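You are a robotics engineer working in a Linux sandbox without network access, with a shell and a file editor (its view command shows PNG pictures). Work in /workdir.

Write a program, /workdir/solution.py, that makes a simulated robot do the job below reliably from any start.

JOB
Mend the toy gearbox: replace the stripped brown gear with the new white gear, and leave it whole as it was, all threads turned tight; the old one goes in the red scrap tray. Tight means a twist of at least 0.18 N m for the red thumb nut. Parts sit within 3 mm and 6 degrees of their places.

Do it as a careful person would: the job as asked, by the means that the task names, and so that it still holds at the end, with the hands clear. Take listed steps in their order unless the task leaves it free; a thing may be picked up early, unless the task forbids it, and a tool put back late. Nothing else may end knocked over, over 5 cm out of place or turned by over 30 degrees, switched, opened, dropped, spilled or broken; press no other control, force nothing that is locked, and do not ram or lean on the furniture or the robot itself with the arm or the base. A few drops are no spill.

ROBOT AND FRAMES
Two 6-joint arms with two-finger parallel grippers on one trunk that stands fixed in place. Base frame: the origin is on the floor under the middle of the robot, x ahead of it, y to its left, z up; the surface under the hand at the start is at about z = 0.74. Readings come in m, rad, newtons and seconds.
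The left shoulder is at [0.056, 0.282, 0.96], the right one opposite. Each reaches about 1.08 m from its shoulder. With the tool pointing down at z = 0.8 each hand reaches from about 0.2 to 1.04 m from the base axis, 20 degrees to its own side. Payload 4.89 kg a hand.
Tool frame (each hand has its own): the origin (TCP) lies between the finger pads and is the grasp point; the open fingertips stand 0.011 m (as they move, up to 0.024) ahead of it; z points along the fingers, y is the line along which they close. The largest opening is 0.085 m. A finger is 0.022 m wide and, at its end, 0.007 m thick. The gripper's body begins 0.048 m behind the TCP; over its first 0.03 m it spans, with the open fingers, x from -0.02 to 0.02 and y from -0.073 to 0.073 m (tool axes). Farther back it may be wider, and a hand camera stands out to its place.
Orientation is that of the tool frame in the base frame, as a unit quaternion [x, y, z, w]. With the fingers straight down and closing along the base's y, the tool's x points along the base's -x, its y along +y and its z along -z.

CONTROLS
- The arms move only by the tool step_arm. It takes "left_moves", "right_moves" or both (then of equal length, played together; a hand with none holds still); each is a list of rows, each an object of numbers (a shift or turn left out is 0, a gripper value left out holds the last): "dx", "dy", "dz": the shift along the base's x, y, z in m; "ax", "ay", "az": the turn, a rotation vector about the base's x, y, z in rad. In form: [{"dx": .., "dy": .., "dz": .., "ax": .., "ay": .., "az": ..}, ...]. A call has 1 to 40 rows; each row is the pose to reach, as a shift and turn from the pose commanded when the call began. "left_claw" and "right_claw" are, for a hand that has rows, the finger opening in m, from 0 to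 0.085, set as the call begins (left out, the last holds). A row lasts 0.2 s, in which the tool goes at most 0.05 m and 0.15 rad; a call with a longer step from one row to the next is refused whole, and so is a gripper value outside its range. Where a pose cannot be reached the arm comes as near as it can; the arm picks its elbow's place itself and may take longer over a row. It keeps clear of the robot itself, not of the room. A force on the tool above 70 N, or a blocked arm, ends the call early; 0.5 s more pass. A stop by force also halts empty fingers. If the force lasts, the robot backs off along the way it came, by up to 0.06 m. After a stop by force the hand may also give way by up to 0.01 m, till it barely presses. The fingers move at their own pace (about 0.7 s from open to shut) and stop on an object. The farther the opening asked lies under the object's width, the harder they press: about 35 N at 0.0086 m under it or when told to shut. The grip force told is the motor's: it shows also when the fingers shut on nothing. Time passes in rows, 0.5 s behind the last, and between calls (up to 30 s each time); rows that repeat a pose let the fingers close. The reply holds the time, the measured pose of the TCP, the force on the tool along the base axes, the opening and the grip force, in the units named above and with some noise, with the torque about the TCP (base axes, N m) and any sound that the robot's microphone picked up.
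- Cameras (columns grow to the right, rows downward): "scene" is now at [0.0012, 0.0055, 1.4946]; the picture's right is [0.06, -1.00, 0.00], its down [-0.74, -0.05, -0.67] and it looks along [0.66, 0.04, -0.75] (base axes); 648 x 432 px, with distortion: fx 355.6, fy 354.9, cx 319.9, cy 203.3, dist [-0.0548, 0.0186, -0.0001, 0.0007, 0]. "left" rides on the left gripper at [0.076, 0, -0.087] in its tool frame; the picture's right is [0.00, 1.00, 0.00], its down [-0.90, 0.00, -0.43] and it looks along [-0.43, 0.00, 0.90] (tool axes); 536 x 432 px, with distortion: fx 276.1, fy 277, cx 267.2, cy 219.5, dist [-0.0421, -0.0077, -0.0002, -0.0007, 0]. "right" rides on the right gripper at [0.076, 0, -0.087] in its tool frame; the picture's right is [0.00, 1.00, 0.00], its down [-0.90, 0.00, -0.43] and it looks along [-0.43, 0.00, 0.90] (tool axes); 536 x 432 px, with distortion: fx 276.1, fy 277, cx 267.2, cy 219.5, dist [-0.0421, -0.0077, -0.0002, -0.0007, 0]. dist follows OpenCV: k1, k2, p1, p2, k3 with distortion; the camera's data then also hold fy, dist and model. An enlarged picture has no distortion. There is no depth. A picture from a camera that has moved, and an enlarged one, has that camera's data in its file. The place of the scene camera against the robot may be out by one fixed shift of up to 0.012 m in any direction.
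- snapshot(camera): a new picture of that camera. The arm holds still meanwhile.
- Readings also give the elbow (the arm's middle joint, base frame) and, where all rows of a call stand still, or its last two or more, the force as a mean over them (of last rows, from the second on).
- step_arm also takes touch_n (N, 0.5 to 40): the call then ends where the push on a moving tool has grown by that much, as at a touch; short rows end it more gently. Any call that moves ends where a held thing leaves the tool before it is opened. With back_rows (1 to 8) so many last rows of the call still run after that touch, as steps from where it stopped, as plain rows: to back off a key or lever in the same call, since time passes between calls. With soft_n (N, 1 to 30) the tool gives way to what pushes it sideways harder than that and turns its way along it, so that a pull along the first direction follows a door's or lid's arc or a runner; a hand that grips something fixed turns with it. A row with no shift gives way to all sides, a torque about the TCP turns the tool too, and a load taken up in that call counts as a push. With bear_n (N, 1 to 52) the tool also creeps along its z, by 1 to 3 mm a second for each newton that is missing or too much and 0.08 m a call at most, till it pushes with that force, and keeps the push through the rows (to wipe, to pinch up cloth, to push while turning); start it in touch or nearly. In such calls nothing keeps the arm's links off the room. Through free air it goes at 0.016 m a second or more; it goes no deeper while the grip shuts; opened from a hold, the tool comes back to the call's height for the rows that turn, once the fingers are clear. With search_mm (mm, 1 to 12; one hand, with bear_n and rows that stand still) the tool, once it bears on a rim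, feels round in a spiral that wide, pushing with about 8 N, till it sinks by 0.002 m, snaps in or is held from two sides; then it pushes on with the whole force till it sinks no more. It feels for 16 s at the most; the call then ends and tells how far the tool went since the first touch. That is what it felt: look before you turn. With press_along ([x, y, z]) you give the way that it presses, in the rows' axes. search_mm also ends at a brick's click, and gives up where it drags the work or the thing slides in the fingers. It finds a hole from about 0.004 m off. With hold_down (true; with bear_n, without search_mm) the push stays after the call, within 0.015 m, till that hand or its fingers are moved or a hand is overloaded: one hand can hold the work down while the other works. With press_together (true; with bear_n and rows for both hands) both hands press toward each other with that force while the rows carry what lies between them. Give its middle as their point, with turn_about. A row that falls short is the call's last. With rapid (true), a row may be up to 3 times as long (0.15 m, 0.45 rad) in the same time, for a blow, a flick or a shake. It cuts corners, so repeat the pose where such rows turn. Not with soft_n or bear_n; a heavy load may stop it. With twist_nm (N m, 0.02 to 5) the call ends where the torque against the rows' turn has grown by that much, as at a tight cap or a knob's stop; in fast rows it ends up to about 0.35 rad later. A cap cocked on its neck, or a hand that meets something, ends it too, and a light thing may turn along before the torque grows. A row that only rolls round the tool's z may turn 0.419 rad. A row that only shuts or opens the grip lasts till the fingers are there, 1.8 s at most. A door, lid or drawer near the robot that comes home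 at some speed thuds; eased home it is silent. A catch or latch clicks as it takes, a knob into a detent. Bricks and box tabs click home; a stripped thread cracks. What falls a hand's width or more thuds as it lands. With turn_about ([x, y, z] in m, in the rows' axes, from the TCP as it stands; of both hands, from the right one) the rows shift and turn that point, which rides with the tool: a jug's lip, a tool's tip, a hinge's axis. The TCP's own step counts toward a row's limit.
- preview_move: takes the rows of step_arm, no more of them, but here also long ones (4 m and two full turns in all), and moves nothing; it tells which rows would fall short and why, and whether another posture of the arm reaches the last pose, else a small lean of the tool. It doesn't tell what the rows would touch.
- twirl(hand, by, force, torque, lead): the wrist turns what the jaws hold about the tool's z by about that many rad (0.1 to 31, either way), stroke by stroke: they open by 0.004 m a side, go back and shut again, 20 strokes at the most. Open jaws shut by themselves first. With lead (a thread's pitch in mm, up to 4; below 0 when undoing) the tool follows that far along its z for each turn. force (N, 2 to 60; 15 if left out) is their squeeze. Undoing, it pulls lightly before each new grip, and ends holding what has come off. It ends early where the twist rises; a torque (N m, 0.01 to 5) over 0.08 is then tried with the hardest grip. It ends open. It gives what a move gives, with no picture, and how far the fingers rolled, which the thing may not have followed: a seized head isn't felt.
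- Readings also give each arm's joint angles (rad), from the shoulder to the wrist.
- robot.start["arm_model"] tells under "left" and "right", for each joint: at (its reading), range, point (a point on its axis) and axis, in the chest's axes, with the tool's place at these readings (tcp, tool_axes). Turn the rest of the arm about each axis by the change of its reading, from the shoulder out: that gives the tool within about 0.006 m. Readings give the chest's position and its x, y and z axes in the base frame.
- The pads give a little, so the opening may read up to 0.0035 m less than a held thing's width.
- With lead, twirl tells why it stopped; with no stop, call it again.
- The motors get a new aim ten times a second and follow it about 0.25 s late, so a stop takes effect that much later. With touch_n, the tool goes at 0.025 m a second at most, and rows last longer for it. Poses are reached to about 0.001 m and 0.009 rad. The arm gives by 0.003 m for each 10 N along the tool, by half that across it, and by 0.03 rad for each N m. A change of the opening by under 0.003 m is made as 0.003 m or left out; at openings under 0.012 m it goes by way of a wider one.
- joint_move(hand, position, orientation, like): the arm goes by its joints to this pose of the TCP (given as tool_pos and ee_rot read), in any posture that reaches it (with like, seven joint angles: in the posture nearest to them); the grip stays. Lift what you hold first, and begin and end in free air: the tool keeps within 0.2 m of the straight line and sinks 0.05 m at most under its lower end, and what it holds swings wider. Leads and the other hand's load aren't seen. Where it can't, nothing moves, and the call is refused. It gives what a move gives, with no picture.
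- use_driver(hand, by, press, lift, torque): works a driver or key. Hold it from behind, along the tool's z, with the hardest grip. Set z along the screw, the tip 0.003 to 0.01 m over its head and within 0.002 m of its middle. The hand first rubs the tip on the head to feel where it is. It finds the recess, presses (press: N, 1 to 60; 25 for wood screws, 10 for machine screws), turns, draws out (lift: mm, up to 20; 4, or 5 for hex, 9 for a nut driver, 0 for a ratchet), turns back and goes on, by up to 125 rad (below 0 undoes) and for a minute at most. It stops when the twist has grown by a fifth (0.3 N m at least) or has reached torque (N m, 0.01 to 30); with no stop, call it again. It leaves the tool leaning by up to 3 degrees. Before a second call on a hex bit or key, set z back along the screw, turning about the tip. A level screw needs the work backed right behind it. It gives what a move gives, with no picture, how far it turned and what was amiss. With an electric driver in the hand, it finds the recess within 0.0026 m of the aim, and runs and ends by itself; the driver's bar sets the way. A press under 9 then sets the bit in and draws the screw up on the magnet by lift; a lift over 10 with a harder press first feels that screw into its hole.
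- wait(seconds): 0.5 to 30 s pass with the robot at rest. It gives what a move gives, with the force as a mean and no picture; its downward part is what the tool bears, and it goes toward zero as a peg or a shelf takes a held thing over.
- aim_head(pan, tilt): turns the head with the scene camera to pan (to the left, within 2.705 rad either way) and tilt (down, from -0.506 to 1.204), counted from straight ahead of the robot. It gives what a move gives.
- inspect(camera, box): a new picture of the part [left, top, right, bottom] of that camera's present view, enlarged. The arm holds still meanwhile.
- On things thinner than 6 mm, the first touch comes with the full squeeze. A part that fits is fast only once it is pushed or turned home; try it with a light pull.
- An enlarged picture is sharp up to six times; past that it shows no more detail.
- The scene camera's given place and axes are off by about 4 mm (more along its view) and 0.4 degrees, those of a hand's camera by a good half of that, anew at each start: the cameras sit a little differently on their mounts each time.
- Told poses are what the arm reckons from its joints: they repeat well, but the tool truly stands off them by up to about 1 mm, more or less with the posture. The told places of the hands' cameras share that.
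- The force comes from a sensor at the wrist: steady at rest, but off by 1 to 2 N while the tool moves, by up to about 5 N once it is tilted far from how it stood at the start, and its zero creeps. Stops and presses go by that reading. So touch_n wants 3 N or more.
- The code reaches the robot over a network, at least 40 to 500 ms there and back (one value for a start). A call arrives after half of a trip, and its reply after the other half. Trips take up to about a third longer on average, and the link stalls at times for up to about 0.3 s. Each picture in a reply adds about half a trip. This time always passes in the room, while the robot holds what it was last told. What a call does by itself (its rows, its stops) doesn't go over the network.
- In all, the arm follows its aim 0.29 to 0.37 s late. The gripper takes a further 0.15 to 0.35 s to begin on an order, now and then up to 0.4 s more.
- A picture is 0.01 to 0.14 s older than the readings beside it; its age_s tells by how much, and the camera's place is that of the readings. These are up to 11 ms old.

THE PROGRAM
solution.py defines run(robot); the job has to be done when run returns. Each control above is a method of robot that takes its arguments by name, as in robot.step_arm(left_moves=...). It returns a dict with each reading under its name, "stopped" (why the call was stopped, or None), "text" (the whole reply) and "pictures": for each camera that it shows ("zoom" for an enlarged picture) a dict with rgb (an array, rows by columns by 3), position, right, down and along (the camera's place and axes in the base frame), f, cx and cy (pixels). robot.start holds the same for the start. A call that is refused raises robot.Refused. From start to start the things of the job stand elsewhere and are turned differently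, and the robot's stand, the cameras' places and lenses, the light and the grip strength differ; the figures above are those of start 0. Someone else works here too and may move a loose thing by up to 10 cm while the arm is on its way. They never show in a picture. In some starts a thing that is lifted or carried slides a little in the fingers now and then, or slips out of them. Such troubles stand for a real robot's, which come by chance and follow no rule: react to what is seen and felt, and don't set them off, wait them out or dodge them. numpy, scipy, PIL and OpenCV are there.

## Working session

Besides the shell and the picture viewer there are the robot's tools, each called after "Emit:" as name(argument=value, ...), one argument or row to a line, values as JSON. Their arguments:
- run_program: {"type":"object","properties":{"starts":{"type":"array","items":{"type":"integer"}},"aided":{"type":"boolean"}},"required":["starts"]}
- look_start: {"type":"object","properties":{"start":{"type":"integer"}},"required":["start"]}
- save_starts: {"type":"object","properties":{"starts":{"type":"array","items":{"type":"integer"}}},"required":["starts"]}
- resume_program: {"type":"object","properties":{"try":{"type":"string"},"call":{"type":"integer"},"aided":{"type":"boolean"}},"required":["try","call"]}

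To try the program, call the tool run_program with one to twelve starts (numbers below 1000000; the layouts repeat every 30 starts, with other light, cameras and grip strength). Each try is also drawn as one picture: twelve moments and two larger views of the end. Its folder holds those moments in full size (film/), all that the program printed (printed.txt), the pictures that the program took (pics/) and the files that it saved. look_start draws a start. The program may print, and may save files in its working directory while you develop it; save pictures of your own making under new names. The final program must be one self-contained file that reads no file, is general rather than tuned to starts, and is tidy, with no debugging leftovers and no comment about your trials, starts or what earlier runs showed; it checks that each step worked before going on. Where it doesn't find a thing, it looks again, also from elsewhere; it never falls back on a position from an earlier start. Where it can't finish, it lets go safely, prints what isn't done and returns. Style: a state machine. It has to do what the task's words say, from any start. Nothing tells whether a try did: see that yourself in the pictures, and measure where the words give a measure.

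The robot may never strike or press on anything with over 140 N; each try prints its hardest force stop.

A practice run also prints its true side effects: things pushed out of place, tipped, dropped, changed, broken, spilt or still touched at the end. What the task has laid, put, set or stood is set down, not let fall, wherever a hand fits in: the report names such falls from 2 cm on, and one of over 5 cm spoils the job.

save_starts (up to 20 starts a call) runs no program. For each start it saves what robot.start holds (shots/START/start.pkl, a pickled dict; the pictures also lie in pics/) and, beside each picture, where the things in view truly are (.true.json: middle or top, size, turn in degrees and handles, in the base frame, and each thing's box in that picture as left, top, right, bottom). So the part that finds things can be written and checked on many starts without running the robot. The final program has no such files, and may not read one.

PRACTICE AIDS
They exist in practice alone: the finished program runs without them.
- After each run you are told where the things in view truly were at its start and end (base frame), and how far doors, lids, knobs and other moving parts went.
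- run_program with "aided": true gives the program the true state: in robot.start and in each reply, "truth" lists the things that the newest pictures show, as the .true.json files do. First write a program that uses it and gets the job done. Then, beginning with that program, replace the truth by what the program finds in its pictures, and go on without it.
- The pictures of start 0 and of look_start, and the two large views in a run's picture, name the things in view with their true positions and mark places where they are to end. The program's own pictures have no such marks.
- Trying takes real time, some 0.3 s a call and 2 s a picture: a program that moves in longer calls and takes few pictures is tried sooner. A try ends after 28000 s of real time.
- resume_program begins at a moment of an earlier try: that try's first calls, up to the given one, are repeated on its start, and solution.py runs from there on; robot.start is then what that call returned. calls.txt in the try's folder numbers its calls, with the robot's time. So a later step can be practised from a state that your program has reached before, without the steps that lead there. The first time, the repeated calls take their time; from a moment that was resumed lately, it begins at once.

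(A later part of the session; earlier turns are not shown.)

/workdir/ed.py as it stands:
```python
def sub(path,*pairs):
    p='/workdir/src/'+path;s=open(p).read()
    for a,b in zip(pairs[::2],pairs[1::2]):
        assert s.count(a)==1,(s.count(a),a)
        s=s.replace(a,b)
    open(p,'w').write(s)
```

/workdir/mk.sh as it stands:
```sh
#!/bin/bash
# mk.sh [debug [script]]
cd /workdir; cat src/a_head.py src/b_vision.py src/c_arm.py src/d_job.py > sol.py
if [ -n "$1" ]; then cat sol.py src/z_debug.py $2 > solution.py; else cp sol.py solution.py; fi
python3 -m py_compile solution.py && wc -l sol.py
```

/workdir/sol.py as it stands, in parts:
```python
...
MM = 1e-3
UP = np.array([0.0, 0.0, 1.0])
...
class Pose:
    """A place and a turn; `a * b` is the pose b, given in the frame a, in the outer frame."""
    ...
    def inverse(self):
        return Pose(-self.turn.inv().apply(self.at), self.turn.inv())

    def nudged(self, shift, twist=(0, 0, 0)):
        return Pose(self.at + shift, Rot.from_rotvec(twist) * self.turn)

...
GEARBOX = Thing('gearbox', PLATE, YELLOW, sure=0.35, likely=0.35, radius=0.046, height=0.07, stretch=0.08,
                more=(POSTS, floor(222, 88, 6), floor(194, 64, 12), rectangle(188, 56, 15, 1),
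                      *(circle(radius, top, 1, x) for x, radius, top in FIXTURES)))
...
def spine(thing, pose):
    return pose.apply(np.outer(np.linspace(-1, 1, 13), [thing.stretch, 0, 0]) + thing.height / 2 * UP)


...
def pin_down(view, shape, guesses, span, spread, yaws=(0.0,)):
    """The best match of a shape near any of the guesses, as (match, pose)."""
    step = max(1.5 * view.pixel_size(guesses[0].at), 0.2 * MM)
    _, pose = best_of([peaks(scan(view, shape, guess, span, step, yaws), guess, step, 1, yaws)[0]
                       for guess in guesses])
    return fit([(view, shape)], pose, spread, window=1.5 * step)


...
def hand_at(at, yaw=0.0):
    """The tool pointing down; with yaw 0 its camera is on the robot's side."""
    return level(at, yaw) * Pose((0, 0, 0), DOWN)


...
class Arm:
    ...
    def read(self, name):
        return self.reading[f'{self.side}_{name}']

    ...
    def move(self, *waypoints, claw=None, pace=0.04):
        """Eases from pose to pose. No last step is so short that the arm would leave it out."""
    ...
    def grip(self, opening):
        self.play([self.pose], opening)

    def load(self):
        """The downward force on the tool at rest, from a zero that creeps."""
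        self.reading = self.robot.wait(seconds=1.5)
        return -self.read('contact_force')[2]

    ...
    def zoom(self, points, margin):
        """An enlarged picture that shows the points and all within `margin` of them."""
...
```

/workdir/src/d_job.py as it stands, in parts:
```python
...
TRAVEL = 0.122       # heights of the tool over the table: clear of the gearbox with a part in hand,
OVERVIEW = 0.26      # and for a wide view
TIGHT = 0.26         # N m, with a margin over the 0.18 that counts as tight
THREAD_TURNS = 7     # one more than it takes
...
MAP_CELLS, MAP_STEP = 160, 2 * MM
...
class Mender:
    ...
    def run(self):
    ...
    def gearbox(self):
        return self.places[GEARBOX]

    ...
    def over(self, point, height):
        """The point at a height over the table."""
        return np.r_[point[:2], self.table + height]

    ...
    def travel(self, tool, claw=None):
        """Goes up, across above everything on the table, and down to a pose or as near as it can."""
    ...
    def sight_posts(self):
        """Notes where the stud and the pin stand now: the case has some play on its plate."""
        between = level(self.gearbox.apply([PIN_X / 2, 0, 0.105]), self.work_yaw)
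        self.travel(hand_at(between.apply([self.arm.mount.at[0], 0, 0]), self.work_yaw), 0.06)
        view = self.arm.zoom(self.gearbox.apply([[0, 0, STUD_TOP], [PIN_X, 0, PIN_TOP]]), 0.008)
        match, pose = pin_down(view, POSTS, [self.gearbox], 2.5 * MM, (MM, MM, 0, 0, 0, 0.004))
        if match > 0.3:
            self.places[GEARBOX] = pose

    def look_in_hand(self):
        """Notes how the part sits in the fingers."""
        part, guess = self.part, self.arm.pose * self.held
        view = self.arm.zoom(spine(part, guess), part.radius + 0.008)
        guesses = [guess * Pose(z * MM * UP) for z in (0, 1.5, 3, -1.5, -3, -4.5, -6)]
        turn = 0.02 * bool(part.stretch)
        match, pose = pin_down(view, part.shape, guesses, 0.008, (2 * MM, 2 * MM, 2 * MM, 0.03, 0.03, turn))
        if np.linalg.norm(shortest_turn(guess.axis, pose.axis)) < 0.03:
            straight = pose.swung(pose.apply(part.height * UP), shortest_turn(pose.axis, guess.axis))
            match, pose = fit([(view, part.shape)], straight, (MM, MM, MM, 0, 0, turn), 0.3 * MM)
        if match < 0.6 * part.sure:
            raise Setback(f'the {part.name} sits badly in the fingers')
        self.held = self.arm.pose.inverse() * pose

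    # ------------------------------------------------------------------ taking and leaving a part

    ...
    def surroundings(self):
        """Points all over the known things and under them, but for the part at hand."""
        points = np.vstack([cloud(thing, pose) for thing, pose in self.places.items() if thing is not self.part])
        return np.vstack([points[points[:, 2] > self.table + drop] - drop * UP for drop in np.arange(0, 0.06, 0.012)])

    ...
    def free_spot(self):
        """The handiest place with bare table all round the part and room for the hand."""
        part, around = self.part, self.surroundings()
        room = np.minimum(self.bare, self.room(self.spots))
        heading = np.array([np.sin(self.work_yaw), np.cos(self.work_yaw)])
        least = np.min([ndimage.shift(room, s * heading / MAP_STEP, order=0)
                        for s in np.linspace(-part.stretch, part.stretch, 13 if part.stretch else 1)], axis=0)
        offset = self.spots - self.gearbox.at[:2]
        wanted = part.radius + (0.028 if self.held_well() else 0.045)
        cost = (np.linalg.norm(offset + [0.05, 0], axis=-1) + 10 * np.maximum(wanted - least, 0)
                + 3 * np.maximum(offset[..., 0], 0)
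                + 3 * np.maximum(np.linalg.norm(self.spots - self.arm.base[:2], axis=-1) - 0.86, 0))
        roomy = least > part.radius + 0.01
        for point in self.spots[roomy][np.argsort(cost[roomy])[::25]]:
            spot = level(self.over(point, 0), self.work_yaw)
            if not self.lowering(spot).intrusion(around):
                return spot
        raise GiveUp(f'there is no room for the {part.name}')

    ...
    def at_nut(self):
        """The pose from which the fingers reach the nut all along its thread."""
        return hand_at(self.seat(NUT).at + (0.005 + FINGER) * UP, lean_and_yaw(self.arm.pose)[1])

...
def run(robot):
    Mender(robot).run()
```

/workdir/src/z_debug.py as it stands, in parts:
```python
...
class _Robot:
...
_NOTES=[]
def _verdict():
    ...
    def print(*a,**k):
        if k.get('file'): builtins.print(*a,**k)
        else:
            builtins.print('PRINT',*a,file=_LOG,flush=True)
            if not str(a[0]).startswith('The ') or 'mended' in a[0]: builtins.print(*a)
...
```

```bash
cd /workdir && awk '$1>500 && $1<645' runs/025_start17/log.txt | grep -v pin_down | cut -c1-210; echo; awk '$1>405 && $1<466' runs/025_start18/log.txt | grep -v pin_down | cut -c1-210
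```

```text
 501.4       step_arm 11 {} [752.4 -36.3 875.4] F [0.5, 0.1, -2.3] w 22.1  
 501.4 INJECT clear bridge [-70.41  42.58 135.  ]
 502.7       step_arm 1 {'right_claw': 0.034100000000000005} [752.4 -36.3 875.5] F [0.5, 0.2, -1.7] w 34.4  
 504.5       step_arm 1 {'right_claw': 0.0} [752.4 -36.3 875.5] F [0.5, 0.1, -1.8] w 0.0  
 507.5       step_arm 11 {} [752.2 -36.6 875.6] F [0.5, -0.2, -0.2] w 0.0  
 507.5 STATE recover clear bridge dropped
 509.2       step_arm 5 {} [752.2 -36.2 905.6] F [0.4, -0.2, -0.6] w 0.0  
 509.2 STATE prepare clear bridge 
 511.4       step_arm 7 {'right_claw': 0.06} [ 822.4 -139.   845. ] F [0.4, -0.2, 0.0] w 60.0  
 511.4   POSTS err [-0.3   0.16  0.4 ] tilt 0.0/0 yaw -90.1/-90.0 at [0.823, -0.079, 0.776]
 511.4 STATE seek clear bridge 
 513.7       step_arm 6 {'right_claw': 0.038} [752.5 -36.5 862. ] F [0.6, -0.4, -0.2] w 38.1  
 513.7   NORECOG clear bridge truth ([0.74, -0.137, 0.745], 0, -106.0)
 518.1       step_arm 17 {'right_claw': 0.085} [ 742.8  -78.8 1001. ] F [0.1, -0.3, -0.5] w 85.1  
 523.7       step_arm 21 {'right_claw': 0.085} [ 757.  -184.1  940.5] F [0.4, 0.1, -0.2] w 85.1  
 528.8       step_arm 21 {'right_claw': 0.085} [ 690.4 -137.   940.3] F [0.4, -0.7, 0.1] w 85.1  
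 533.8       step_arm 21 {'right_claw': 0.085} [757.  -89.5 940.4] F [-0.1, -0.7, -0.4] w 85.1  
 533.8   STUDY clear bridge clue [-82. -58.] err [-0.04  0.    0.37] tilt 1.1/0 yaw 74.3/-106.0 at [0.74, -0.137, 0.745]
 538.7       step_arm 4 {'right_claw': 0.038} [ 740.1 -137.4  862.1] F [0.0, -0.6, 0.2] w 38.4  
 538.7   RECOG clear bridge err [0.44 0.29 0.4 ] tilt 0.0/0 yaw 74.4/-106.0 at [0.74, -0.137, 0.745]
 538.7 STATE pick_up clear bridge 
 538.7   PLAN clear bridge at [-82.26 -57.87  -0.  ] lean [0. 0.] yaw -106 w 22/38 held [-0.    0.   25.56] [-0. -0. -1.] intr 0.0 low 2.0
 540.6       step_arm 3 {'right_claw': 0.038} [ 740.4 -136.5  796.1] F [0.3, 0.0, 0.2] w 38.4  
 543.5       step_arm 11 {'touch_n': 5} [ 739.8 -136.6  766.2] F [0.1, -0.1, 0.3] w 38.4  
 545.1       step_arm 1 {'right_claw': 0.0} [ 739.9 -136.6  766. ] F [0.3, -0.4, 0.1] w 22.1  
 547.5       step_arm 8 {} [ 740.  -136.5  794.1] F [-0.1, 0.1, -1.2] w 22.1  
 547.5 STATE carry clear bridge 
 547.5   HAND clear bridge [-0.17  0.79 25.  ] err [0.18 0.49 1.07] tilt 6.1/0 yaw 74.3/-106.0 at [0.74, -0.137, 0.773]
 547.5 STATE put_aside clear bridge 
 547.5   SPOT clear bridge [-160.16  -62.72   -0.  ]
 553.1       step_arm 23 {} [ 665.  -141.6  801.9] F [-0.2, -0.5, -0.2] w 22.1  
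 555.8       step_arm 17 {'touch_n': 3.5} [ 664.6 -142.2  780.1] F [0.0, -0.8, 0.9] w 22.1 stopped in row 11 (right hand): the force on the tool change 
 555.8 STATE recover clear bridge the clear bridge found no footing
 557.3       step_arm 4 {} [ 664.3 -142.2  795. ] F [0.0, -0.3, -0.8] w 22.1  
 557.3   SPOT clear bridge [-142.16 -170.72   -0.  ]
 563.3       step_arm 26 {} [ 682.3 -250.2  802.2] F [0.3, -0.4, -0.1] w 22.1  
 566.9       step_arm 17 {'touch_n': 3.5} [ 682.8 -249.3  768.4] F [0.3, -0.1, 0.4] w 22.1 stopped in row 15 (right hand): the force on the tool change 
 568.2       step_arm 1 {'right_claw': 0.0381} [ 682.8 -249.3  768.4] F [0.4, -0.6, 0.3] w 38.4  
 570.0       step_arm 5 {} [ 686.1 -250.   798.1] F [-0.3, -0.8, -0.3] w 38.4  
 570.0 STATE prepare clear bridge 
 572.9       step_arm 11 {'right_claw': 0.06} [ 822.8 -138.9  845.6] F [-0.4, -0.3, -0.1] w 60.5  
 572.9   POSTS err [-0.3   0.06  0.4 ] tilt 0.0/0 yaw -90.0/-90.0 at [0.823, -0.079, 0.776]
 572.9 STATE seek clear bridge 
 575.7       step_arm 9 {'right_claw': 0.038} [ 681.  -249.7  862.6] F [0.2, 0.1, -0.1] w 38.4  
 575.7   RECOG clear bridge err [0.67 0.9  0.4 ] tilt 0.0/0 yaw 90.1/-90.0 at [0.68, -0.25, 0.745]
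 575.7 STATE pick_up clear bridge 
 575.7   PLAN clear bridge at [-142.02 -170.16   -0.  ] lean [0. 0.] yaw -90 w 22/38 held [ 0.    0.   25.56] [-0. -0. -1.] intr 0.0 low 2.0
 577.6       step_arm 3 {'right_claw': 0.038} [ 680.4 -249.3  796. ] F [0.4, -0.5, 0.3] w 38.4  
 580.5       step_arm 11 {'touch_n': 5} [ 680.9 -248.4  766. ] F [0.3, -0.5, 0.3] w 38.4  
 581.9       step_arm 1 {'right_claw': 0.0} [ 680.8 -248.4  765.8] F [0.3, -0.6, 0.6] w 22.1  
 584.2       step_arm 8 {} [ 680.4 -248.5  793.6] F [0.2, -0.7, -0.8] w 22.1  
 584.2 STATE carry clear bridge 
 584.2   HAND clear bridge [-0.87  0.68 24.73] err [0.48 0.71 0.84] tilt 6.6/0 yaw 90.0/-90.0 at [0.68, -0.25, 0.773]
 584.2 STATE put_aside clear bridge 
 584.2   SPOT clear bridge [-142.16 -170.63   -0.  ]
 589.0       step_arm 19 {} [ 683.2 -249.6  802.3] F [0.5, -0.4, -0.1] w 22.1  
 592.6       step_arm 17 {'touch_n': 3.5} [ 682.6 -248.8  768.3] F [0.1, -0.6, -0.6] w 22.1 stopped in row 15 (right hand): the force on the tool change 
 594.0       step_arm 1 {'right_claw': 0.0381} [ 682.5 -248.9  768.4] F [0.4, -0.7, -0.4] w 38.4  
 595.7       step_arm 5 {} [ 686.2 -249.6  798.5] F [0.1, -0.7, -0.2] w 38.4  
 595.7 STATE check clear bridge 
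 597.5       step_arm 5 {'right_claw': 0.038} [ 680.2 -248.9  862.6] F [0.1, 0.1, -0.1] w 38.4  
 597.5   RECOG clear bridge err [-0.13  0.43  0.4 ] tilt 0.0/0 yaw 90.0/-90.0 at [0.679, -0.25, 0.745]
 597.5 STATE recover clear bridge the clear bridge is not mounted yet
 599.5       step_arm 5 {} [ 680.7 -248.8  892.3] F [-0.1, -0.9, -0.6] w 38.4  
 599.5 STATE prepare clear bridge 
 602.0       step_arm 9 {'right_claw': 0.06} [ 822.1 -139.5  845.1] F [0.0, -0.6, -0.1] w 60.5  
 602.0   POSTS err [-0.12  0.01  0.4 ] tilt 0.0/0 yaw -90.1/-90.0 at [0.823, -0.079, 0.776]
 602.0 STATE seek clear bridge 
 604.8       step_arm 9 {'right_claw': 0.038} [ 679.2 -250.   863. ] F [0.5, -0.2, -0.2] w 38.4  
 604.8   RECOG clear bridge err [0.04 0.75 0.4 ] tilt 0.0/0 yaw 90.1/-90.0 at [0.679, -0.25, 0.745]
 604.8 STATE pick_up clear bridge 
 604.8   PLAN clear bridge at [-143.85 -170.26   -0.  ] lean [0. 0.] yaw -90 w 22/38 held [ 0.    0.   25.56] [ 0.  0. -1.] intr 0.0 low 2.0
 606.7       step_arm 3 {'right_claw': 0.038} [ 678.6 -248.5  795.9] F [0.5, -0.8, -0.6] w 38.4  
 609.6       step_arm 11 {'touch_n': 5} [ 679.4 -249.8  766. ] F [-0.1, -0.1, 0.1] w 38.4  
 611.0       step_arm 1 {'right_claw': 0.0} [ 679.4 -249.8  765.9] F [0.0, 0.0, -0.1] w 22.1  
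 613.3       step_arm 8 {} [ 679.3 -250.   794.4] F [0.2, -0.5, -1.4] w 22.1  
 613.3 STATE carry clear bridge 
 613.3   HAND clear bridge [ 0.42 -1.01 25.12] err [-0.31  0.45  1.27] tilt 4.5/0 yaw 90.0/-90.0 at [0.679, -0.25, 0.773]
 613.3 STATE mount clear bridge 
 619.3       step_arm 25 {} [822.  -79.3 843.5] F [0.3, -0.4, -0.6] w 22.1  
 619.3   HAND clear bridge [ 0.5  -0.91 25.06] err [0.16 0.36 1.45] tilt 0.3/5 yaw 89.9/-90.0 at [0.823, -0.079, 0.822]
 620.7       step_arm 2 {} [821.7 -79.4 837.3] F [0.4, -0.5, -0.4] w 22.1  
 623.7       step_arm 11 {'touch_n': 5} [821.5 -80.1 812.9] F [-0.1, -0.2, 0.5] w 22.1 stopped in row 11 (right hand): the force on the tool change 
 624.9       step_arm 2 {'touch_n': 6} [821.5 -80.2 812.9] F [0.5, -0.3, 0.6] w 22.1 stopped in row 2 (right hand): the force on the tool changed 
 626.2       step_arm 2 {'touch_n': 7} [821.4 -80.2 812.9] F [0.6, -0.2, 0.5] w 22.1 stopped in row 2 (right hand): the force on the tool changed 
 627.5       step_arm 2 {'touch_n': 8} [821.4 -80.2 812.9] F [0.3, -0.3, 0.5] w 22.1 stopped in row 2 (right hand): the force on the tool changed 
 628.6       step_arm 2 {'touch_n': 10} [821.4 -80.2 812.8] F [-1.8, -1.1, 9.2] w 22.1  
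 630.2       step_arm 1 {'right_claw': 0.0381} [821.3 -80.2 812.8] F [0.2, -0.4, -0.2] w 38.4  
 631.9       step_arm 5 {} [819.6 -79.9 837.2] F [0.6, -0.8, -0.7] w 38.4  
 631.9 STATE recover clear bridge the hand did not get there
 633.7       step_arm 5 {} [817.4 -80.  866.5] F [0.8, -0.3, -1.0] w 38.4  
 633.7 STATE prepare clear bridge 
 635.2       step_arm 4 {'right_claw': 0.06} [ 822.6 -139.8  845.5] F [0.8, -0.4, -0.2] w 60.5  
 635.2   POSTS err [-0.02 -0.02  0.4 ] tilt 0.0/0 yaw -90.2/-90.0 at [0.823, -0.079, 0.776]
 635.2 STATE seek clear bridge 
 637.0       step_arm 4 {'right_claw': 0.038} [822.7 -79.2 862.8] F [0.4, -0.6, -0.5] w 38.4  
 637.0   RECOG clear bridge err [0.2  0.83 0.4 ] tilt 0.0/0 yaw -90.1/-90.0 at [0.822, -0.08, 0.791]
 637.0 STATE prepare red thumb nut 
 638.8       step_arm 4 {'right_claw': 0.06} [ 822.2 -139.8  845.4] F [0.2, -0.2, 0.4] w 60.5  
 638.8   POSTS err [-0.13 -0.14  0.4 ] tilt 0.0/0 yaw -90.2/-90.0 at [0.823, -0.079, 0.776]
 638.8 STATE seek red thumb nut 
 640.9       step_arm 6 {'right_claw': 0.041999999999999996} [730.8 -79.5 862.4] F [0.2, -0.3, -0.2] w 42.4  
 640.9   NORECOG red thumb nut truth ([0.682, -0.081, 0.747], 0, 102.0)

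 407.8       step_arm 21 {'right_claw': 0.085} [ 711.8 -106.3  939.1] F [0.8, 0.0, -0.2] w 85.3  
 407.8   STUDY new white gear clue [-76.8 -73.2] err [ 0.42 -0.05  0.35] tilt 132.0/132 yaw -66.7/10.0 at [0.692, -0.147, 0.753]
 407.8 STATE pick_up new white gear 
 407.8   PLAN new white gear at [-76.49 -74.1   20.62] lean [-16.  -6.] yaw -66 w 44/60 held [-3.18  0.   12.87] [0.91 0.   0.42] intr 0.0 low 7.9
 414.8       step_arm 15 {'right_claw': 0.06} [ 689.  -137.7  809.7] F [0.6, -0.8, 0.4] w 60.1  
 418.5       step_arm 15 {'touch_n': 5} [ 693.6 -147.7  772.3] F [0.4, -0.7, 0.6] w 60.1  
 420.3       step_arm 1 {'right_claw': 0.0} [ 693.6 -147.7  771.9] F [0.2, -1.0, 0.9] w 41.2  
 422.8       step_arm 9 {} [ 693.4 -147.7  801. ] F [0.3, -1.0, 0.1] w 41.2  
 422.8 STATE carry new white gear 
 422.8 STATE put_aside new white gear 
 422.8   SPOT new white gear [  -1.59 -248.79    0.  ]
 430.7       step_arm 36 {} [ 771.4 -348.2  800.2] F [0.6, 2.7, -0.7] w 41.2  
 434.2       step_arm 17 {'touch_n': 3.5} [ 771.3 -348.   766.6] F [0.7, 3.1, -0.2] w 41.2 stopped in row 15 (right hand): the force on the tool change 
 435.9       step_arm 1 {'right_claw': 0.0572} [ 771.4 -348.1  766.5] F [0.2, 2.7, -0.6] w 58.0  
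 437.6       step_arm 5 {} [ 769.8 -374.3  779.6] F [-0.1, 3.2, -0.9] w 58.0  
 437.6 STATE check new white gear 
 445.1       step_arm 34 {'right_claw': 0.085} [692.6 -80.7 999.5] F [0.3, -0.6, 0.2] w 84.9  
 450.3       step_arm 21 {'right_claw': 0.085} [ 782.6 -397.4  940.4] F [0.3, 0.0, 0.5] w 84.9  
 455.2       step_arm 21 {'right_claw': 0.085} [ 716.6 -350.5  940.2] F [0.8, -0.2, 0.4] w 84.9  
 460.2       step_arm 21 {'right_claw': 0.085} [ 782.1 -303.1  940. ] F [0.1, -0.1, 0.3] w 84.9  
 460.2   STUDY new white gear clue [  -6. -270.] err [-0.65 -0.37  0.89] tilt 0.1/0 yaw 68.7/8.0 at [0.767, -0.35, 0.751]
 464.6       step_arm 4 {'right_claw': 0.032} [ 766.5 -350.8  862.2] F [0.4, 0.0, 0.4] w 31.6  
 464.6   RECOG new white gear err [-0.43 -0.34  0.1 ] tilt 0.0/0 yaw 68.7/8.0 at [0.767, -0.35, 0.751]
 464.6 STATE recover new white gear the new white gear is not mounted yet
```

```bash
cd /workdir && python3 - <<'E'
from ed import sub
sub('d_job.py', '''        """Notes how the part sits in the fingers."""
        part, guess = self.part, self.arm.pose * self.held
        view = self.arm.zoom(spine(part, guess), part.radius + 0.008)
        guesses = [guess * Pose(z * MM * UP) for z in (0, 1.5, 3, -1.5, -3, -4.5, -6)]
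        turn = 0.02 * bool(part.stretch)
        match, pose = pin_down(view, part.shape, guesses, 0.008, (2 * MM, 2 * MM, 2 * MM, 0.03, 0.03, turn))
''','''        """Notes how the part sits in the fingers, which let it tip only about the line on which they close."""
        part, guess = self.part, self.held
        view = self.arm.zoom(spine(part, self.arm.pose * guess), part.radius + 0.008)
        view.camera = self.arm.mount    # from here on, all is in the tool's frame
        guesses = [guess * Pose(z * MM * UP) for z in (0, 1.5, 3, -1.5, -3, -4.5, -6)]
        turn = 0.02 * bool(part.stretch)
        match, pose = pin_down(view, part.shape, guesses, 0.008, (2 * MM, 2 * MM, 2 * MM, 0, 0.03, turn))
''',
'''        self.held = self.arm.pose.inverse() * pose

    # ---''','''        self.held = pose

    # ---''',
'''        part, around = self.part, self.surroundings()
        room = np.minimum''','''        part, taken = self.part, self.spots[::3, ::3][self.bare[::3, ::3] <= 2 * MAP_STEP]
        around = np.r_[self.surroundings(), np.insert(taken, 2, self.table + CLUTTER, axis=1)]
        room = np.minimum''',
'''TIGHT = 0.26 ''','''CLUTTER = 0.025      # the height allowed for whatever else lies on the table
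TIGHT = 0.26 ''',
'''        if match > 0.3:
            self.places[GEARBOX] = pose''','''        if match > 0.5:
            self.places[GEARBOX] = pose''')
E
cat > tight.py <<'E'

# measure the twist that loosens the nut, after the job
def _script(m):
    m.run()
    if m.steps: return
    _NOTES.append(_verdict())
    arm=m.arm
    m.travel(hand_at(m.over(m.gearbox.at,TRAVEL),m.work_yaw),claw=0.04)
    arm.move(m.at_nut());arm.grip(0.0)
    arm.load();z=arm.read('wrist_torque')[2];out=[]
    for k in range(9):
        arm.reading=arm.robot.step_arm(**{arm.side+'_moves':[dict(az=0.015)]*3})
        out.append(round(arm.read('wrist_torque')[2]-z,2))
    arm.grip(0.04);arm.move(arm.pose.nudged(0.05*UP))
    print('loosening twist',out)
E
./mk.sh debug tight.py
```

```text
1307 sol.py
```

Emit:
run_program(
  starts=[30,31,32,33,34,35,36,37,38,39],
  aided=true,
)

```text
start 30: the program ran to its end; ended at 720 s after 208 calls; force stops 0; side effects: none; picture: runs/026_start30/film.png
truly, at the start (base frame, m): gearbox case middle [0.722, 0.02, 0.776], turned -90.0 degrees; new white gear middle [0.615, 0.086, 0.751], turned 137.0 degrees; orange gear middle [0.722, -0.009, 0.759], turned -90.0 degrees; green gear middle [0.722, -0.042, 0.762], turned -90.0 degrees; blue gear middle [0.722, 0.02, 0.768], turned -90.0 degrees; clear bridge middle [0.722, 0.02, 0.791], turned -90.0 degrees; red thumb nut middle [0.722, 0.02, 0.803], turned -90.0 degrees; stripped brown gear middle [0.722, 0.053, 0.763], turned -90.0 degrees; scrap tray top [0.59, 0.222, 0.744], turned -88.0 degrees; red scrap tray middle [0.59, 0.222, 0.752], turned -88.0 degrees; red lamp lens middle [0.587, -0.355, 0.747], turned -90.0 degrees; circuit board middle [0.702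, -0.345, 0.748], turned 0.0 degrees; green power button middle [0.587, -0.41, 0.752], turned -90.0 degrees
truly, at the end (base frame, m): gearbox case middle [0.722, 0.02, 0.776], turned -90.0 degrees; new white gear middle [0.723, 0.053, 0.763], turned 137.0 degrees; orange gear middle [0.722, -0.009, 0.759], turned -89.0 degrees; green gear middle [0.722, -0.042, 0.762], turned -90.0 degrees; blue gear middle [0.722, 0.02, 0.768], turned -92.0 degrees; clear bridge middle [0.722, 0.02, 0.791], turned -90.0 degrees; red thumb nut middle [0.722, 0.02, 0.803], turned 66.0 degrees; stripped brown gear middle [0.59, 0.223, 0.755], turned -90.0 degrees; scrap tray top [0.59, 0.222, 0.744], turned -88.0 degrees; red scrap tray middle [0.59, 0.222, 0.752], turned -88.0 degrees; gearbox leaflet middle [0.996, -0.08, 0.873], turned -82.0 degrees
The gearbox is mended.
loosening twist [-0.21, -0.21, -0.2, -0.18, -0.2, -0.15, -0.14, -0.2, -0.18]
VERDICT ok t=720 ['ok']

start 31: the program ran to its end; ended at 705 s after 207 calls; force stops 0; side effects: none; picture: runs/026_start31/film.png
truly, at the start (base frame, m): gearbox case middle [0.722, -0.13, 0.776], turned -90.0 degrees; new white gear middle [0.852, -0.161, 0.751], turned -9.0 degrees; orange gear middle [0.722, -0.159, 0.759], turned -90.0 degrees; green gear middle [0.722, -0.192, 0.762], turned -90.0 degrees; blue gear middle [0.722, -0.13, 0.768], turned -90.0 degrees; clear bridge middle [0.722, -0.13, 0.791], turned -90.0 degrees; red thumb nut middle [0.722, -0.13, 0.803], turned -90.0 degrees; stripped brown gear middle [0.722, -0.097, 0.763], turned -90.0 degrees; scrap tray top [0.708, 0.065, 0.744], turned -80.0 degrees; circuit board middle [0.702, -0.495, 0.748], turned 0.0 degrees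; red lamp lens middle [0.587, -0.505, 0.747], turned -90.0 degrees; green power button middle [0.587, -0.56, 0.752], turned -90.0 degrees; red scrap tray middle [0.708, 0.065, 0.752], turned -80.0 degrees; handset case middle [0.597, -0.68, 0.748], turned -90.0 degrees; handset cover middle [0.827, -0.68, 0.76], turned -90.0 degrees; handset leaflet middle [0.991, -0.68, 0.873], turned -90.0 degrees
truly, at the end (base frame, m): gearbox case middle [0.722, -0.13, 0.776], turned -90.0 degrees; new white gear middle [0.721, -0.096, 0.763], turned -113.0 degrees; orange gear middle [0.722, -0.158, 0.759], turned -89.0 degrees; green gear middle [0.722, -0.191, 0.762], turned -89.0 degrees; blue gear middle [0.721, -0.13, 0.768], turned -90.0 degrees; clear bridge middle [0.722, -0.13, 0.791], turned -90.0 degrees; red thumb nut middle [0.722, -0.13, 0.803], turned 80.0 degrees; stripped brown gear middle [0.709, 0.065, 0.755], turned -90.0 degrees; scrap tray top [0.708, 0.065, 0.744], turned -80.0 degrees; red scrap tray middle [0.708, 0.065, 0.752], turned -80.0 degrees; gearbox leaflet middle [1.049, -0.098, 0.873], turned -82.0 degrees; red lamp lens middle [0.587, -0.505, 0.747], turned -90.0 degrees
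The gearbox is mended.
loosening twist [-0.17, -0.14, -0.15, -0.24, -0.22, -0.18, -0.12, -0.11, -0.15]
VERDICT ok t=705 ['ok']

start 32: the program ran to its end; ended at 814 s after 228 calls; force stops 0; side effects: none; picture: runs/026_start32/film.png
truly, at the start (base frame, m): gearbox case middle [0.772, 0.02, 0.776], turned -90.0 degrees; new white gear middle [0.727, -0.169, 0.751], turned -167.0 degrees; orange gear middle [0.772, -0.009, 0.759], turned -90.0 degrees; green gear middle [0.772, -0.042, 0.762], turned -90.0 degrees; blue gear middle [0.772, 0.02, 0.768], turned -90.0 degrees; clear bridge middle [0.772, 0.02, 0.791], turned -90.0 degrees; red thumb nut middle [0.772, 0.02, 0.803], turned -90.0 degrees; stripped brown gear middle [0.772, 0.053, 0.763], turned -90.0 degrees; scrap tray top [0.671, 0.21, 0.744], turned -68.0 degrees; red scrap tray middle [0.671, 0.21, 0.752], turned -68.0 degrees; red lamp lens middle [0.637, -0.355, 0.747], turned -90.0 degrees; green power button middle [0.637, -0.41, 0.752], turned -90.0 degrees; circuit board middle [0.752, -0.345, 0.748], turned 0.0 degrees
truly, at the end (base frame, m): gearbox case middle [0.772, 0.02, 0.776], turned -90.0 degrees; new white gear middle [0.772, 0.053, 0.763], turned -164.0 degrees; orange gear middle [0.773, -0.008, 0.759], turned -89.0 degrees; green gear middle [0.772, -0.041, 0.762], turned -89.0 degrees; blue gear middle [0.772, 0.02, 0.768], turned -90.0 degrees; clear bridge middle [0.772, 0.02, 0.791], turned -90.0 degrees; red thumb nut middle [0.772, 0.02, 0.803], turned 71.0 degrees; stripped brown gear middle [0.671, 0.21, 0.755], turned -90.0 degrees; scrap tray top [0.671, 0.21, 0.744], turned -68.0 degrees; red scrap tray middle [0.671,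 0.21, 0.752], turned -68.0 degrees; gearbox leaflet middle [1.066, -0.024, 0.873], turned -75.0 degrees; circuit board middle [0.752, -0.345, 0.748], turned 0.0 degrees; red lamp lens middle [0.637, -0.355, 0.747], turned -90.0 degrees
Trying again: the fingers missed the new white gear.
The gearbox is mended.
loosening twist [-0.25, -0.34, -0.3, -0.33, -0.31, -0.29, -0.25, -0.29, -0.25]
VERDICT ok t=814 ['ok']

start 33: the program ran to its end; ended at 693 s after 210 calls; force stops 0; side effects: none; picture: runs/026_start33/film.png
truly, at the start (base frame, m): gearbox case middle [0.722, -0.13, 0.776], turned -90.0 degrees; new white gear middle [0.642, -0.178, 0.751], turned 13.0 degrees; orange gear middle [0.722, -0.159, 0.759], turned -90.0 degrees; green gear middle [0.722, -0.192, 0.762], turned -90.0 degrees; blue gear middle [0.722, -0.13, 0.768], turned -90.0 degrees; clear bridge middle [0.722, -0.13, 0.791], turned -90.0 degrees; red thumb nut middle [0.722, -0.13, 0.803], turned -90.0 degrees; stripped brown gear middle [0.722, -0.097, 0.763], turned -90.0 degrees; scrap tray top [0.604, 0.02, 0.744], turned -87.0 degrees; red lamp lens middle [0.587, -0.505, 0.747], turned -90.0 degrees; red scrap tray middle [0.604, 0.02, 0.752], turned -87.0 degrees; green power button middle [0.587, -0.56, 0.752], turned -90.0 degrees; circuit board middle [0.702, -0.495, 0.748], turned 0.0 degrees
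truly, at the end (base frame, m): gearbox case middle [0.722, -0.13, 0.776], turned -90.0 degrees; new white gear middle [0.722, -0.096, 0.763], turned 14.0 degrees; orange gear middle [0.722, -0.158, 0.759], turned -90.0 degrees; green gear middle [0.722, -0.191, 0.762], turned -90.0 degrees; blue gear middle [0.722, -0.13, 0.768], turned -88.0 degrees; clear bridge middle [0.722, -0.129, 0.791], turned -90.0 degrees; red thumb nut middle [0.722, -0.13, 0.803], turned 83.0 degrees; stripped brown gear middle [0.604, 0.018, 0.755], turned -89.0 degrees; scrap tray top [0.604, 0.02, 0.744], turned -87.0 degrees; red scrap tray middle [0.604, 0.02, 0.752], turned -87.0 degrees; gearbox leaflet middle [0.973, -0.137, 0.873], turned -103.0 degrees; circuit board middle [0.702, -0.495, 0.748], turned 0.0 degrees; red lamp lens middle [0.587, -0.505, 0.747], turned -90.0 degrees
The gearbox is mended.
loosening twist [-0.22, -0.13, -0.23, -0.14, -0.17, -0.1, -0.15, -0.12, -0.15]
VERDICT ok t=693 ['ok']

start 34: the program ran to its end; ended at 753 s after 208 calls; force stops 0; side effects: none; picture: runs/026_start34/film.png
truly, at the start (base frame, m): gearbox case middle [0.672, -0.13, 0.776], turned -90.0 degrees; new white gear middle [0.762, -0.187, 0.751], turned -118.0 degrees; orange gear middle [0.672, -0.158, 0.759], turned -90.0 degrees; green gear middle [0.672, -0.191, 0.762], turned -90.0 degrees; blue gear middle [0.672, -0.13, 0.768], turned -90.0 degrees; clear bridge middle [0.672, -0.13, 0.791], turned -90.0 degrees; red thumb nut middle [0.672, -0.13, 0.803], turned -90.0 degrees; stripped brown gear middle [0.672, -0.096, 0.763], turned -90.0 degrees; scrap tray top [0.537, -0.009, 0.744], turned -62.0 degrees; red scrap tray middle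 [0.537, -0.009, 0.752], turned -62.0 degrees; red lamp lens middle [0.537, -0.505, 0.747], turned -90.0 degrees; circuit board middle [0.652, -0.495, 0.748], turned 0.0 degrees; green power button middle [0.537, -0.56, 0.752], turned -90.0 degrees; handset case middle [0.547, -0.68, 0.748], turned -90.0 degrees
truly, at the end (base frame, m): gearbox case middle [0.672, -0.129, 0.776], turned -90.0 degrees; new white gear middle [0.672, -0.096, 0.763], turned 153.0 degrees; orange gear middle [0.672, -0.158, 0.759], turned -89.0 degrees; green gear middle [0.672, -0.191, 0.762], turned -90.0 degrees; blue gear middle [0.672, -0.129, 0.768], turned -96.0 degrees; clear bridge middle [0.672, -0.129, 0.791], turned -90.0 degrees; red thumb nut middle [0.672, -0.129, 0.803], turned 99.0 degrees; stripped brown gear middle [0.536, -0.009, 0.755], turned -91.0 degrees; scrap tray top [0.537, -0.009, 0.744], turned -62.0 degrees; red scrap tray middle [0.537, -0.009, 0.752], turned -62.0 degrees; gearbox leaflet middle [0.958, -0.201, 0.873], turned -101.0 degrees; circuit board middle [0.652, -0.495, 0.748], turned 0.0 degrees; red lamp lens middle [0.537, -0.505, 0.747], turned -90.0 degrees
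The gearbox is mended.
loosening twist [-0.22, -0.22, -0.16, -0.2, -0.17, -0.18, -0.13, -0.13, -0.16]
VERDICT ok t=753 ['ok']

start 35: the program ran to its end; ended at 773 s after 230 calls; force stops 0; side effects: none; picture: runs/026_start35/film.png
truly, at the start (base frame, m): gearbox case middle [0.872, -0.03, 0.776], turned -90.0 degrees; new white gear middle [0.806, -0.239, 0.751], turned 180.0 degrees; orange gear middle [0.872, -0.059, 0.759], turned -90.0 degrees; green gear middle [0.872, -0.092, 0.762], turned -90.0 degrees; blue gear middle [0.872, -0.03, 0.768], turned -90.0 degrees; clear bridge middle [0.872, -0.03, 0.791], turned -90.0 degrees; red thumb nut middle [0.872, -0.03, 0.803], turned -90.0 degrees; stripped brown gear middle [0.872, 0.003, 0.763], turned -90.0 degrees; scrap tray top [0.971, 0.005, 0.744], turned -179.0 degrees; red lamp lens middle [0.737, -0.405, 0.747], turned -90.0 degrees; green power button middle [0.737, -0.46, 0.752], turned -90.0 degrees; circuit board middle [0.852, -0.395, 0.748], turned 0.0 degrees; handset case middle [0.747, -0.58, 0.748], turned -90.0 degrees
truly, at the end (base frame, m): gearbox case middle [0.872, -0.03, 0.776], turned -90.0 degrees; new white gear middle [0.872, 0.004, 0.763], turned -180.0 degrees; orange gear middle [0.872, -0.058, 0.759], turned -89.0 degrees; green gear middle [0.872, -0.091, 0.762], turned -89.0 degrees; blue gear middle [0.872, -0.03, 0.768], turned -89.0 degrees; clear bridge middle [0.872, -0.03, 0.791], turned -90.0 degrees; red thumb nut middle [0.872, -0.03, 0.803], turned 84.0 degrees; stripped brown gear middle [0.965, 0.004, 0.755], turned 16.0 degrees; scrap tray top [0.971, 0.005, 0.744], turned -179.0 degrees; red scrap tray middle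 [0.971, 0.005, 0.752], turned -179.0 degrees; gearbox leaflet middle [1.191, 0.009, 0.873], turned -82.0 degrees; red lamp lens middle [0.737, -0.405, 0.747], turned -90.0 degrees
Trying again: stopped in row 7 (right hand): the held thing left the tool; the commanded pose is now the measured one.
Trying again: the clear bridge slipped out of the fingers.
Trying again: the fingers met something at the clear bridge.
The gearbox is mended.
loosening twist [-0.11, -0.12, -0.15, -0.15, -0.17, -0.15, -0.12, -0.12, -0.11]
VERDICT ok t=773 ['ok']

start 36: the program ran to its end; ended at 772 s after 238 calls; force stops 0; side effects: none; picture: runs/026_start36/film.png
truly, at the start (base frame, m): gearbox case middle [0.722, -0.13, 0.776], turned -90.0 degrees; new white gear middle [0.813, -0.143, 0.751], turned 97.0 degrees; orange gear middle [0.722, -0.159, 0.759], turned -90.0 degrees; green gear middle [0.722, -0.192, 0.762], turned -90.0 degrees; blue gear middle [0.722, -0.13, 0.768], turned -90.0 degrees; clear bridge middle [0.722, -0.13, 0.791], turned -90.0 degrees; red thumb nut middle [0.722, -0.13, 0.803], turned -90.0 degrees; stripped brown gear middle [0.722, -0.097, 0.763], turned -90.0 degrees; scrap tray top [0.603, -0.013, 0.744], turned -119.0 degrees; circuit board middle [0.702, -0.495, 0.748], turned 0.0 degrees; red lamp lens middle [0.587, -0.505, 0.747], turned -90.0 degrees; green power button middle [0.587, -0.56, 0.752], turned -90.0 degrees; red scrap tray middle [0.603, -0.013, 0.752], turned -119.0 degrees; handset case middle [0.597, -0.68, 0.748], turned -90.0 degrees; handset cover middle [0.827, -0.68, 0.76], turned -90.0 degrees; gearbox leaflet middle [0.985, -0.218, 0.873], turned -100.0 degrees
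truly, at the end (base frame, m): gearbox case middle [0.722, -0.13, 0.776], turned -90.0 degrees; new white gear middle [0.722, -0.096, 0.763], turned 8.0 degrees; orange gear middle [0.722, -0.158, 0.759], turned -90.0 degrees; green gear middle [0.723, -0.191, 0.762], turned -89.0 degrees; blue gear middle [0.722, -0.13, 0.768], turned -83.0 degrees; clear bridge middle [0.722, -0.13, 0.791], turned -90.0 degrees; red thumb nut middle [0.722, -0.13, 0.803], turned 84.0 degrees; stripped brown gear middle [0.604, -0.013, 0.755], turned -90.0 degrees; scrap tray top [0.603, -0.013, 0.744], turned -119.0 degrees; red scrap tray middle [0.603, -0.013, 0.752], turned -119.0 degrees; gearbox leaflet middle [0.985, -0.218, 0.873], turned -100.0 degrees; circuit board middle [0.702, -0.495, 0.748], turned 0.0 degrees; red lamp lens middle [0.587, -0.505, 0.747], turned -90.0 degrees
The gearbox is mended.
loosening twist [-0.11, -0.12, -0.16, -0.18, -0.19, -0.23, -0.21, -0.19, -0.15]
VERDICT ok t=772 ['ok']

start 37: the program ran to its end; ended at 693 s after 207 calls; force stops 0; side effects: none; picture: runs/026_start37/film.png
truly, at the start (base frame, m): gearbox case middle [0.822, -0.13, 0.776], turned -90.0 degrees; new white gear middle [0.757, -0.325, 0.751], turned -96.0 degrees; orange gear middle [0.822, -0.158, 0.759], turned -90.0 degrees; green gear middle [0.822, -0.191, 0.762], turned -90.0 degrees; blue gear middle [0.822, -0.13, 0.768], turned -90.0 degrees; clear bridge middle [0.822, -0.13, 0.791], turned -90.0 degrees; red thumb nut middle [0.822, -0.13, 0.803], turned -90.0 degrees; stripped brown gear middle [0.822, -0.096, 0.763], turned -90.0 degrees; scrap tray top [0.704, -0.024, 0.744], turned -117.0 degrees; red lamp lens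 middle [0.687, -0.505, 0.747], turned -90.0 degrees; green power button middle [0.687, -0.56, 0.752], turned -90.0 degrees; circuit board middle [0.802, -0.495, 0.748], turned 0.0 degrees; handset case middle [0.697, -0.68, 0.748], turned -90.0 degrees; red scrap tray middle [0.704, -0.024, 0.752], turned -117.0 degrees; handset cover middle [0.927, -0.68, 0.76], turned -90.0 degrees; nine-volt battery middle [0.697, -0.82, 0.748], turned -90.0 degrees
truly, at the end (base frame, m): gearbox case middle [0.821, -0.129, 0.776], turned -90.0 degrees; new white gear middle [0.821, -0.096, 0.763], turned -96.0 degrees; orange gear middle [0.821, -0.158, 0.759], turned -90.0 degrees; green gear middle [0.822, -0.191, 0.762], turned -90.0 degrees; blue gear middle [0.822, -0.129, 0.768], turned -89.0 degrees; clear bridge middle [0.821, -0.129, 0.791], turned -90.0 degrees; red thumb nut middle [0.821, -0.129, 0.803], turned 76.0 degrees; stripped brown gear middle [0.704, -0.024, 0.755], turned -90.0 degrees; scrap tray top [0.704, -0.024, 0.744], turned -117.0 degrees; gearbox leaflet middle [1.004, -0.21, 0.873], turned -91.0 degrees; red scrap tray middle [0.704, -0.024, 0.752], turned -117.0 degrees; red lamp lens middle [0.687, -0.505, 0.747], turned -90.0 degrees
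The gearbox is mended.
loosening twist [-0.12, -0.28, -0.21, -0.24, -0.21, -0.19, -0.2, -0.19, -0.2]
VERDICT ok t=693 ['ok']

start 38: the program ran to its end; ended at 692 s after 207 calls; force stops 0; side effects: none; picture: runs/026_start38/film.png
truly, at the start (base frame, m): gearbox case middle [0.772, -0.08, 0.776], turned -90.0 degrees; new white gear middle [0.676, -0.313, 0.751], turned -125.0 degrees; orange gear middle [0.772, -0.108, 0.759], turned -90.0 degrees; green gear middle [0.772, -0.141, 0.762], turned -90.0 degrees; blue gear middle [0.772, -0.08, 0.768], turned -90.0 degrees; clear bridge middle [0.772, -0.08, 0.791], turned -90.0 degrees; red thumb nut middle [0.772, -0.08, 0.803], turned -90.0 degrees; stripped brown gear middle [0.772, -0.046, 0.763], turned -90.0 degrees; scrap tray top [0.628, 0.018, 0.744], turned -87.0 degrees; red lamp lens middle [0.637, -0.455, 0.747], turned -90.0 degrees; circuit board middle [0.752, -0.445, 0.748], turned 0.0 degrees; green power button middle [0.637, -0.51, 0.752], turned -90.0 degrees; red scrap tray middle [0.628, 0.018, 0.752], turned -87.0 degrees; handset case middle [0.647, -0.63, 0.748], turned -90.0 degrees
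truly, at the end (base frame, m): gearbox case middle [0.772, -0.08, 0.776], turned -90.0 degrees; new white gear middle [0.772, -0.046, 0.763], turned -124.0 degrees; orange gear middle [0.772, -0.108, 0.759], turned -90.0 degrees; green gear middle [0.772, -0.141, 0.762], turned -90.0 degrees; blue gear middle [0.772, -0.08, 0.768], turned -89.0 degrees; clear bridge middle [0.772, -0.08, 0.791], turned -89.0 degrees; red thumb nut middle [0.772, -0.08, 0.803], turned 83.0 degrees; stripped brown gear middle [0.628, 0.019, 0.755], turned -90.0 degrees; scrap tray top [0.628, 0.018, 0.744], turned -87.0 degrees; red scrap tray middle [0.628, 0.018, 0.752], turned -87.0 degrees; gearbox leaflet middle [0.996, -0.091, 0.873], turned -101.0 degrees; red lamp lens middle [0.637, -0.455, 0.747], turned -90.0 degrees
The gearbox is mended.
loosening twist [-0.22, -0.17, -0.14, -0.17, -0.15, -0.18, -0.14, -0.11, -0.1]
VERDICT ok t=692 ['ok']

start 39: the program ran to its end; ended at 701 s after 207 calls; force stops 0; side effects: none; picture: runs/026_start39/film.png
truly, at the start (base frame, m): gearbox case middle [0.722, -0.13, 0.776], turned -90.0 degrees; new white gear middle [0.727, 0.041, 0.751], turned 163.0 degrees; orange gear middle [0.722, -0.159, 0.759], turned -90.0 degrees; green gear middle [0.722, -0.192, 0.762], turned -90.0 degrees; blue gear middle [0.722, -0.13, 0.768], turned -90.0 degrees; clear bridge middle [0.722, -0.13, 0.791], turned -90.0 degrees; red thumb nut middle [0.722, -0.13, 0.803], turned -90.0 degrees; stripped brown gear middle [0.722, -0.097, 0.763], turned -90.0 degrees; scrap tray top [0.601, -0.191, 0.744], turned 84.0 degrees; red lamp lens middle [0.587, -0.505, 0.747], turned -90.0 degrees; green power button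 middle [0.587, -0.56, 0.752], turned -90.0 degrees; circuit board middle [0.702, -0.495, 0.748], turned 0.0 degrees; red scrap tray middle [0.601, -0.191, 0.752], turned 84.0 degrees; handset case middle [0.597, -0.68, 0.748], turned -90.0 degrees; handset cover middle [0.827, -0.68, 0.76], turned -90.0 degrees
truly, at the end (base frame, m): gearbox case middle [0.722, -0.13, 0.776], turned -90.0 degrees; new white gear middle [0.722, -0.096, 0.763], turned 162.0 degrees; orange gear middle [0.722, -0.158, 0.759], turned -89.0 degrees; green gear middle [0.723, -0.191, 0.762], turned -88.0 degrees; blue gear middle [0.722, -0.129, 0.768], turned -89.0 degrees; clear bridge middle [0.722, -0.129, 0.791], turned -90.0 degrees; red thumb nut middle [0.722, -0.13, 0.803], turned 70.0 degrees; stripped brown gear middle [0.601, -0.19, 0.755], turned -90.0 degrees; scrap tray top [0.601, -0.191, 0.744], turned 84.0 degrees; red scrap tray middle [0.601, -0.191, 0.752], turned 84.0 degrees; gearbox leaflet middle [0.977, -0.223, 0.873], turned -83.0 degrees; circuit board middle [0.702, -0.495, 0.748], turned 0.0 degrees; red lamp lens middle [0.587, -0.505, 0.747], turned -90.0 degrees
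Trying again: stopped in row 36 (right hand): the held thing left the tool; the commanded pose is now the measured one.
The gearbox is mended.
loosening twist [-0.22, -0.22, -0.24, -0.19, -0.21, -0.16, -0.18, -0.15, -0.15]
VERDICT ok t=701 ['ok']
```

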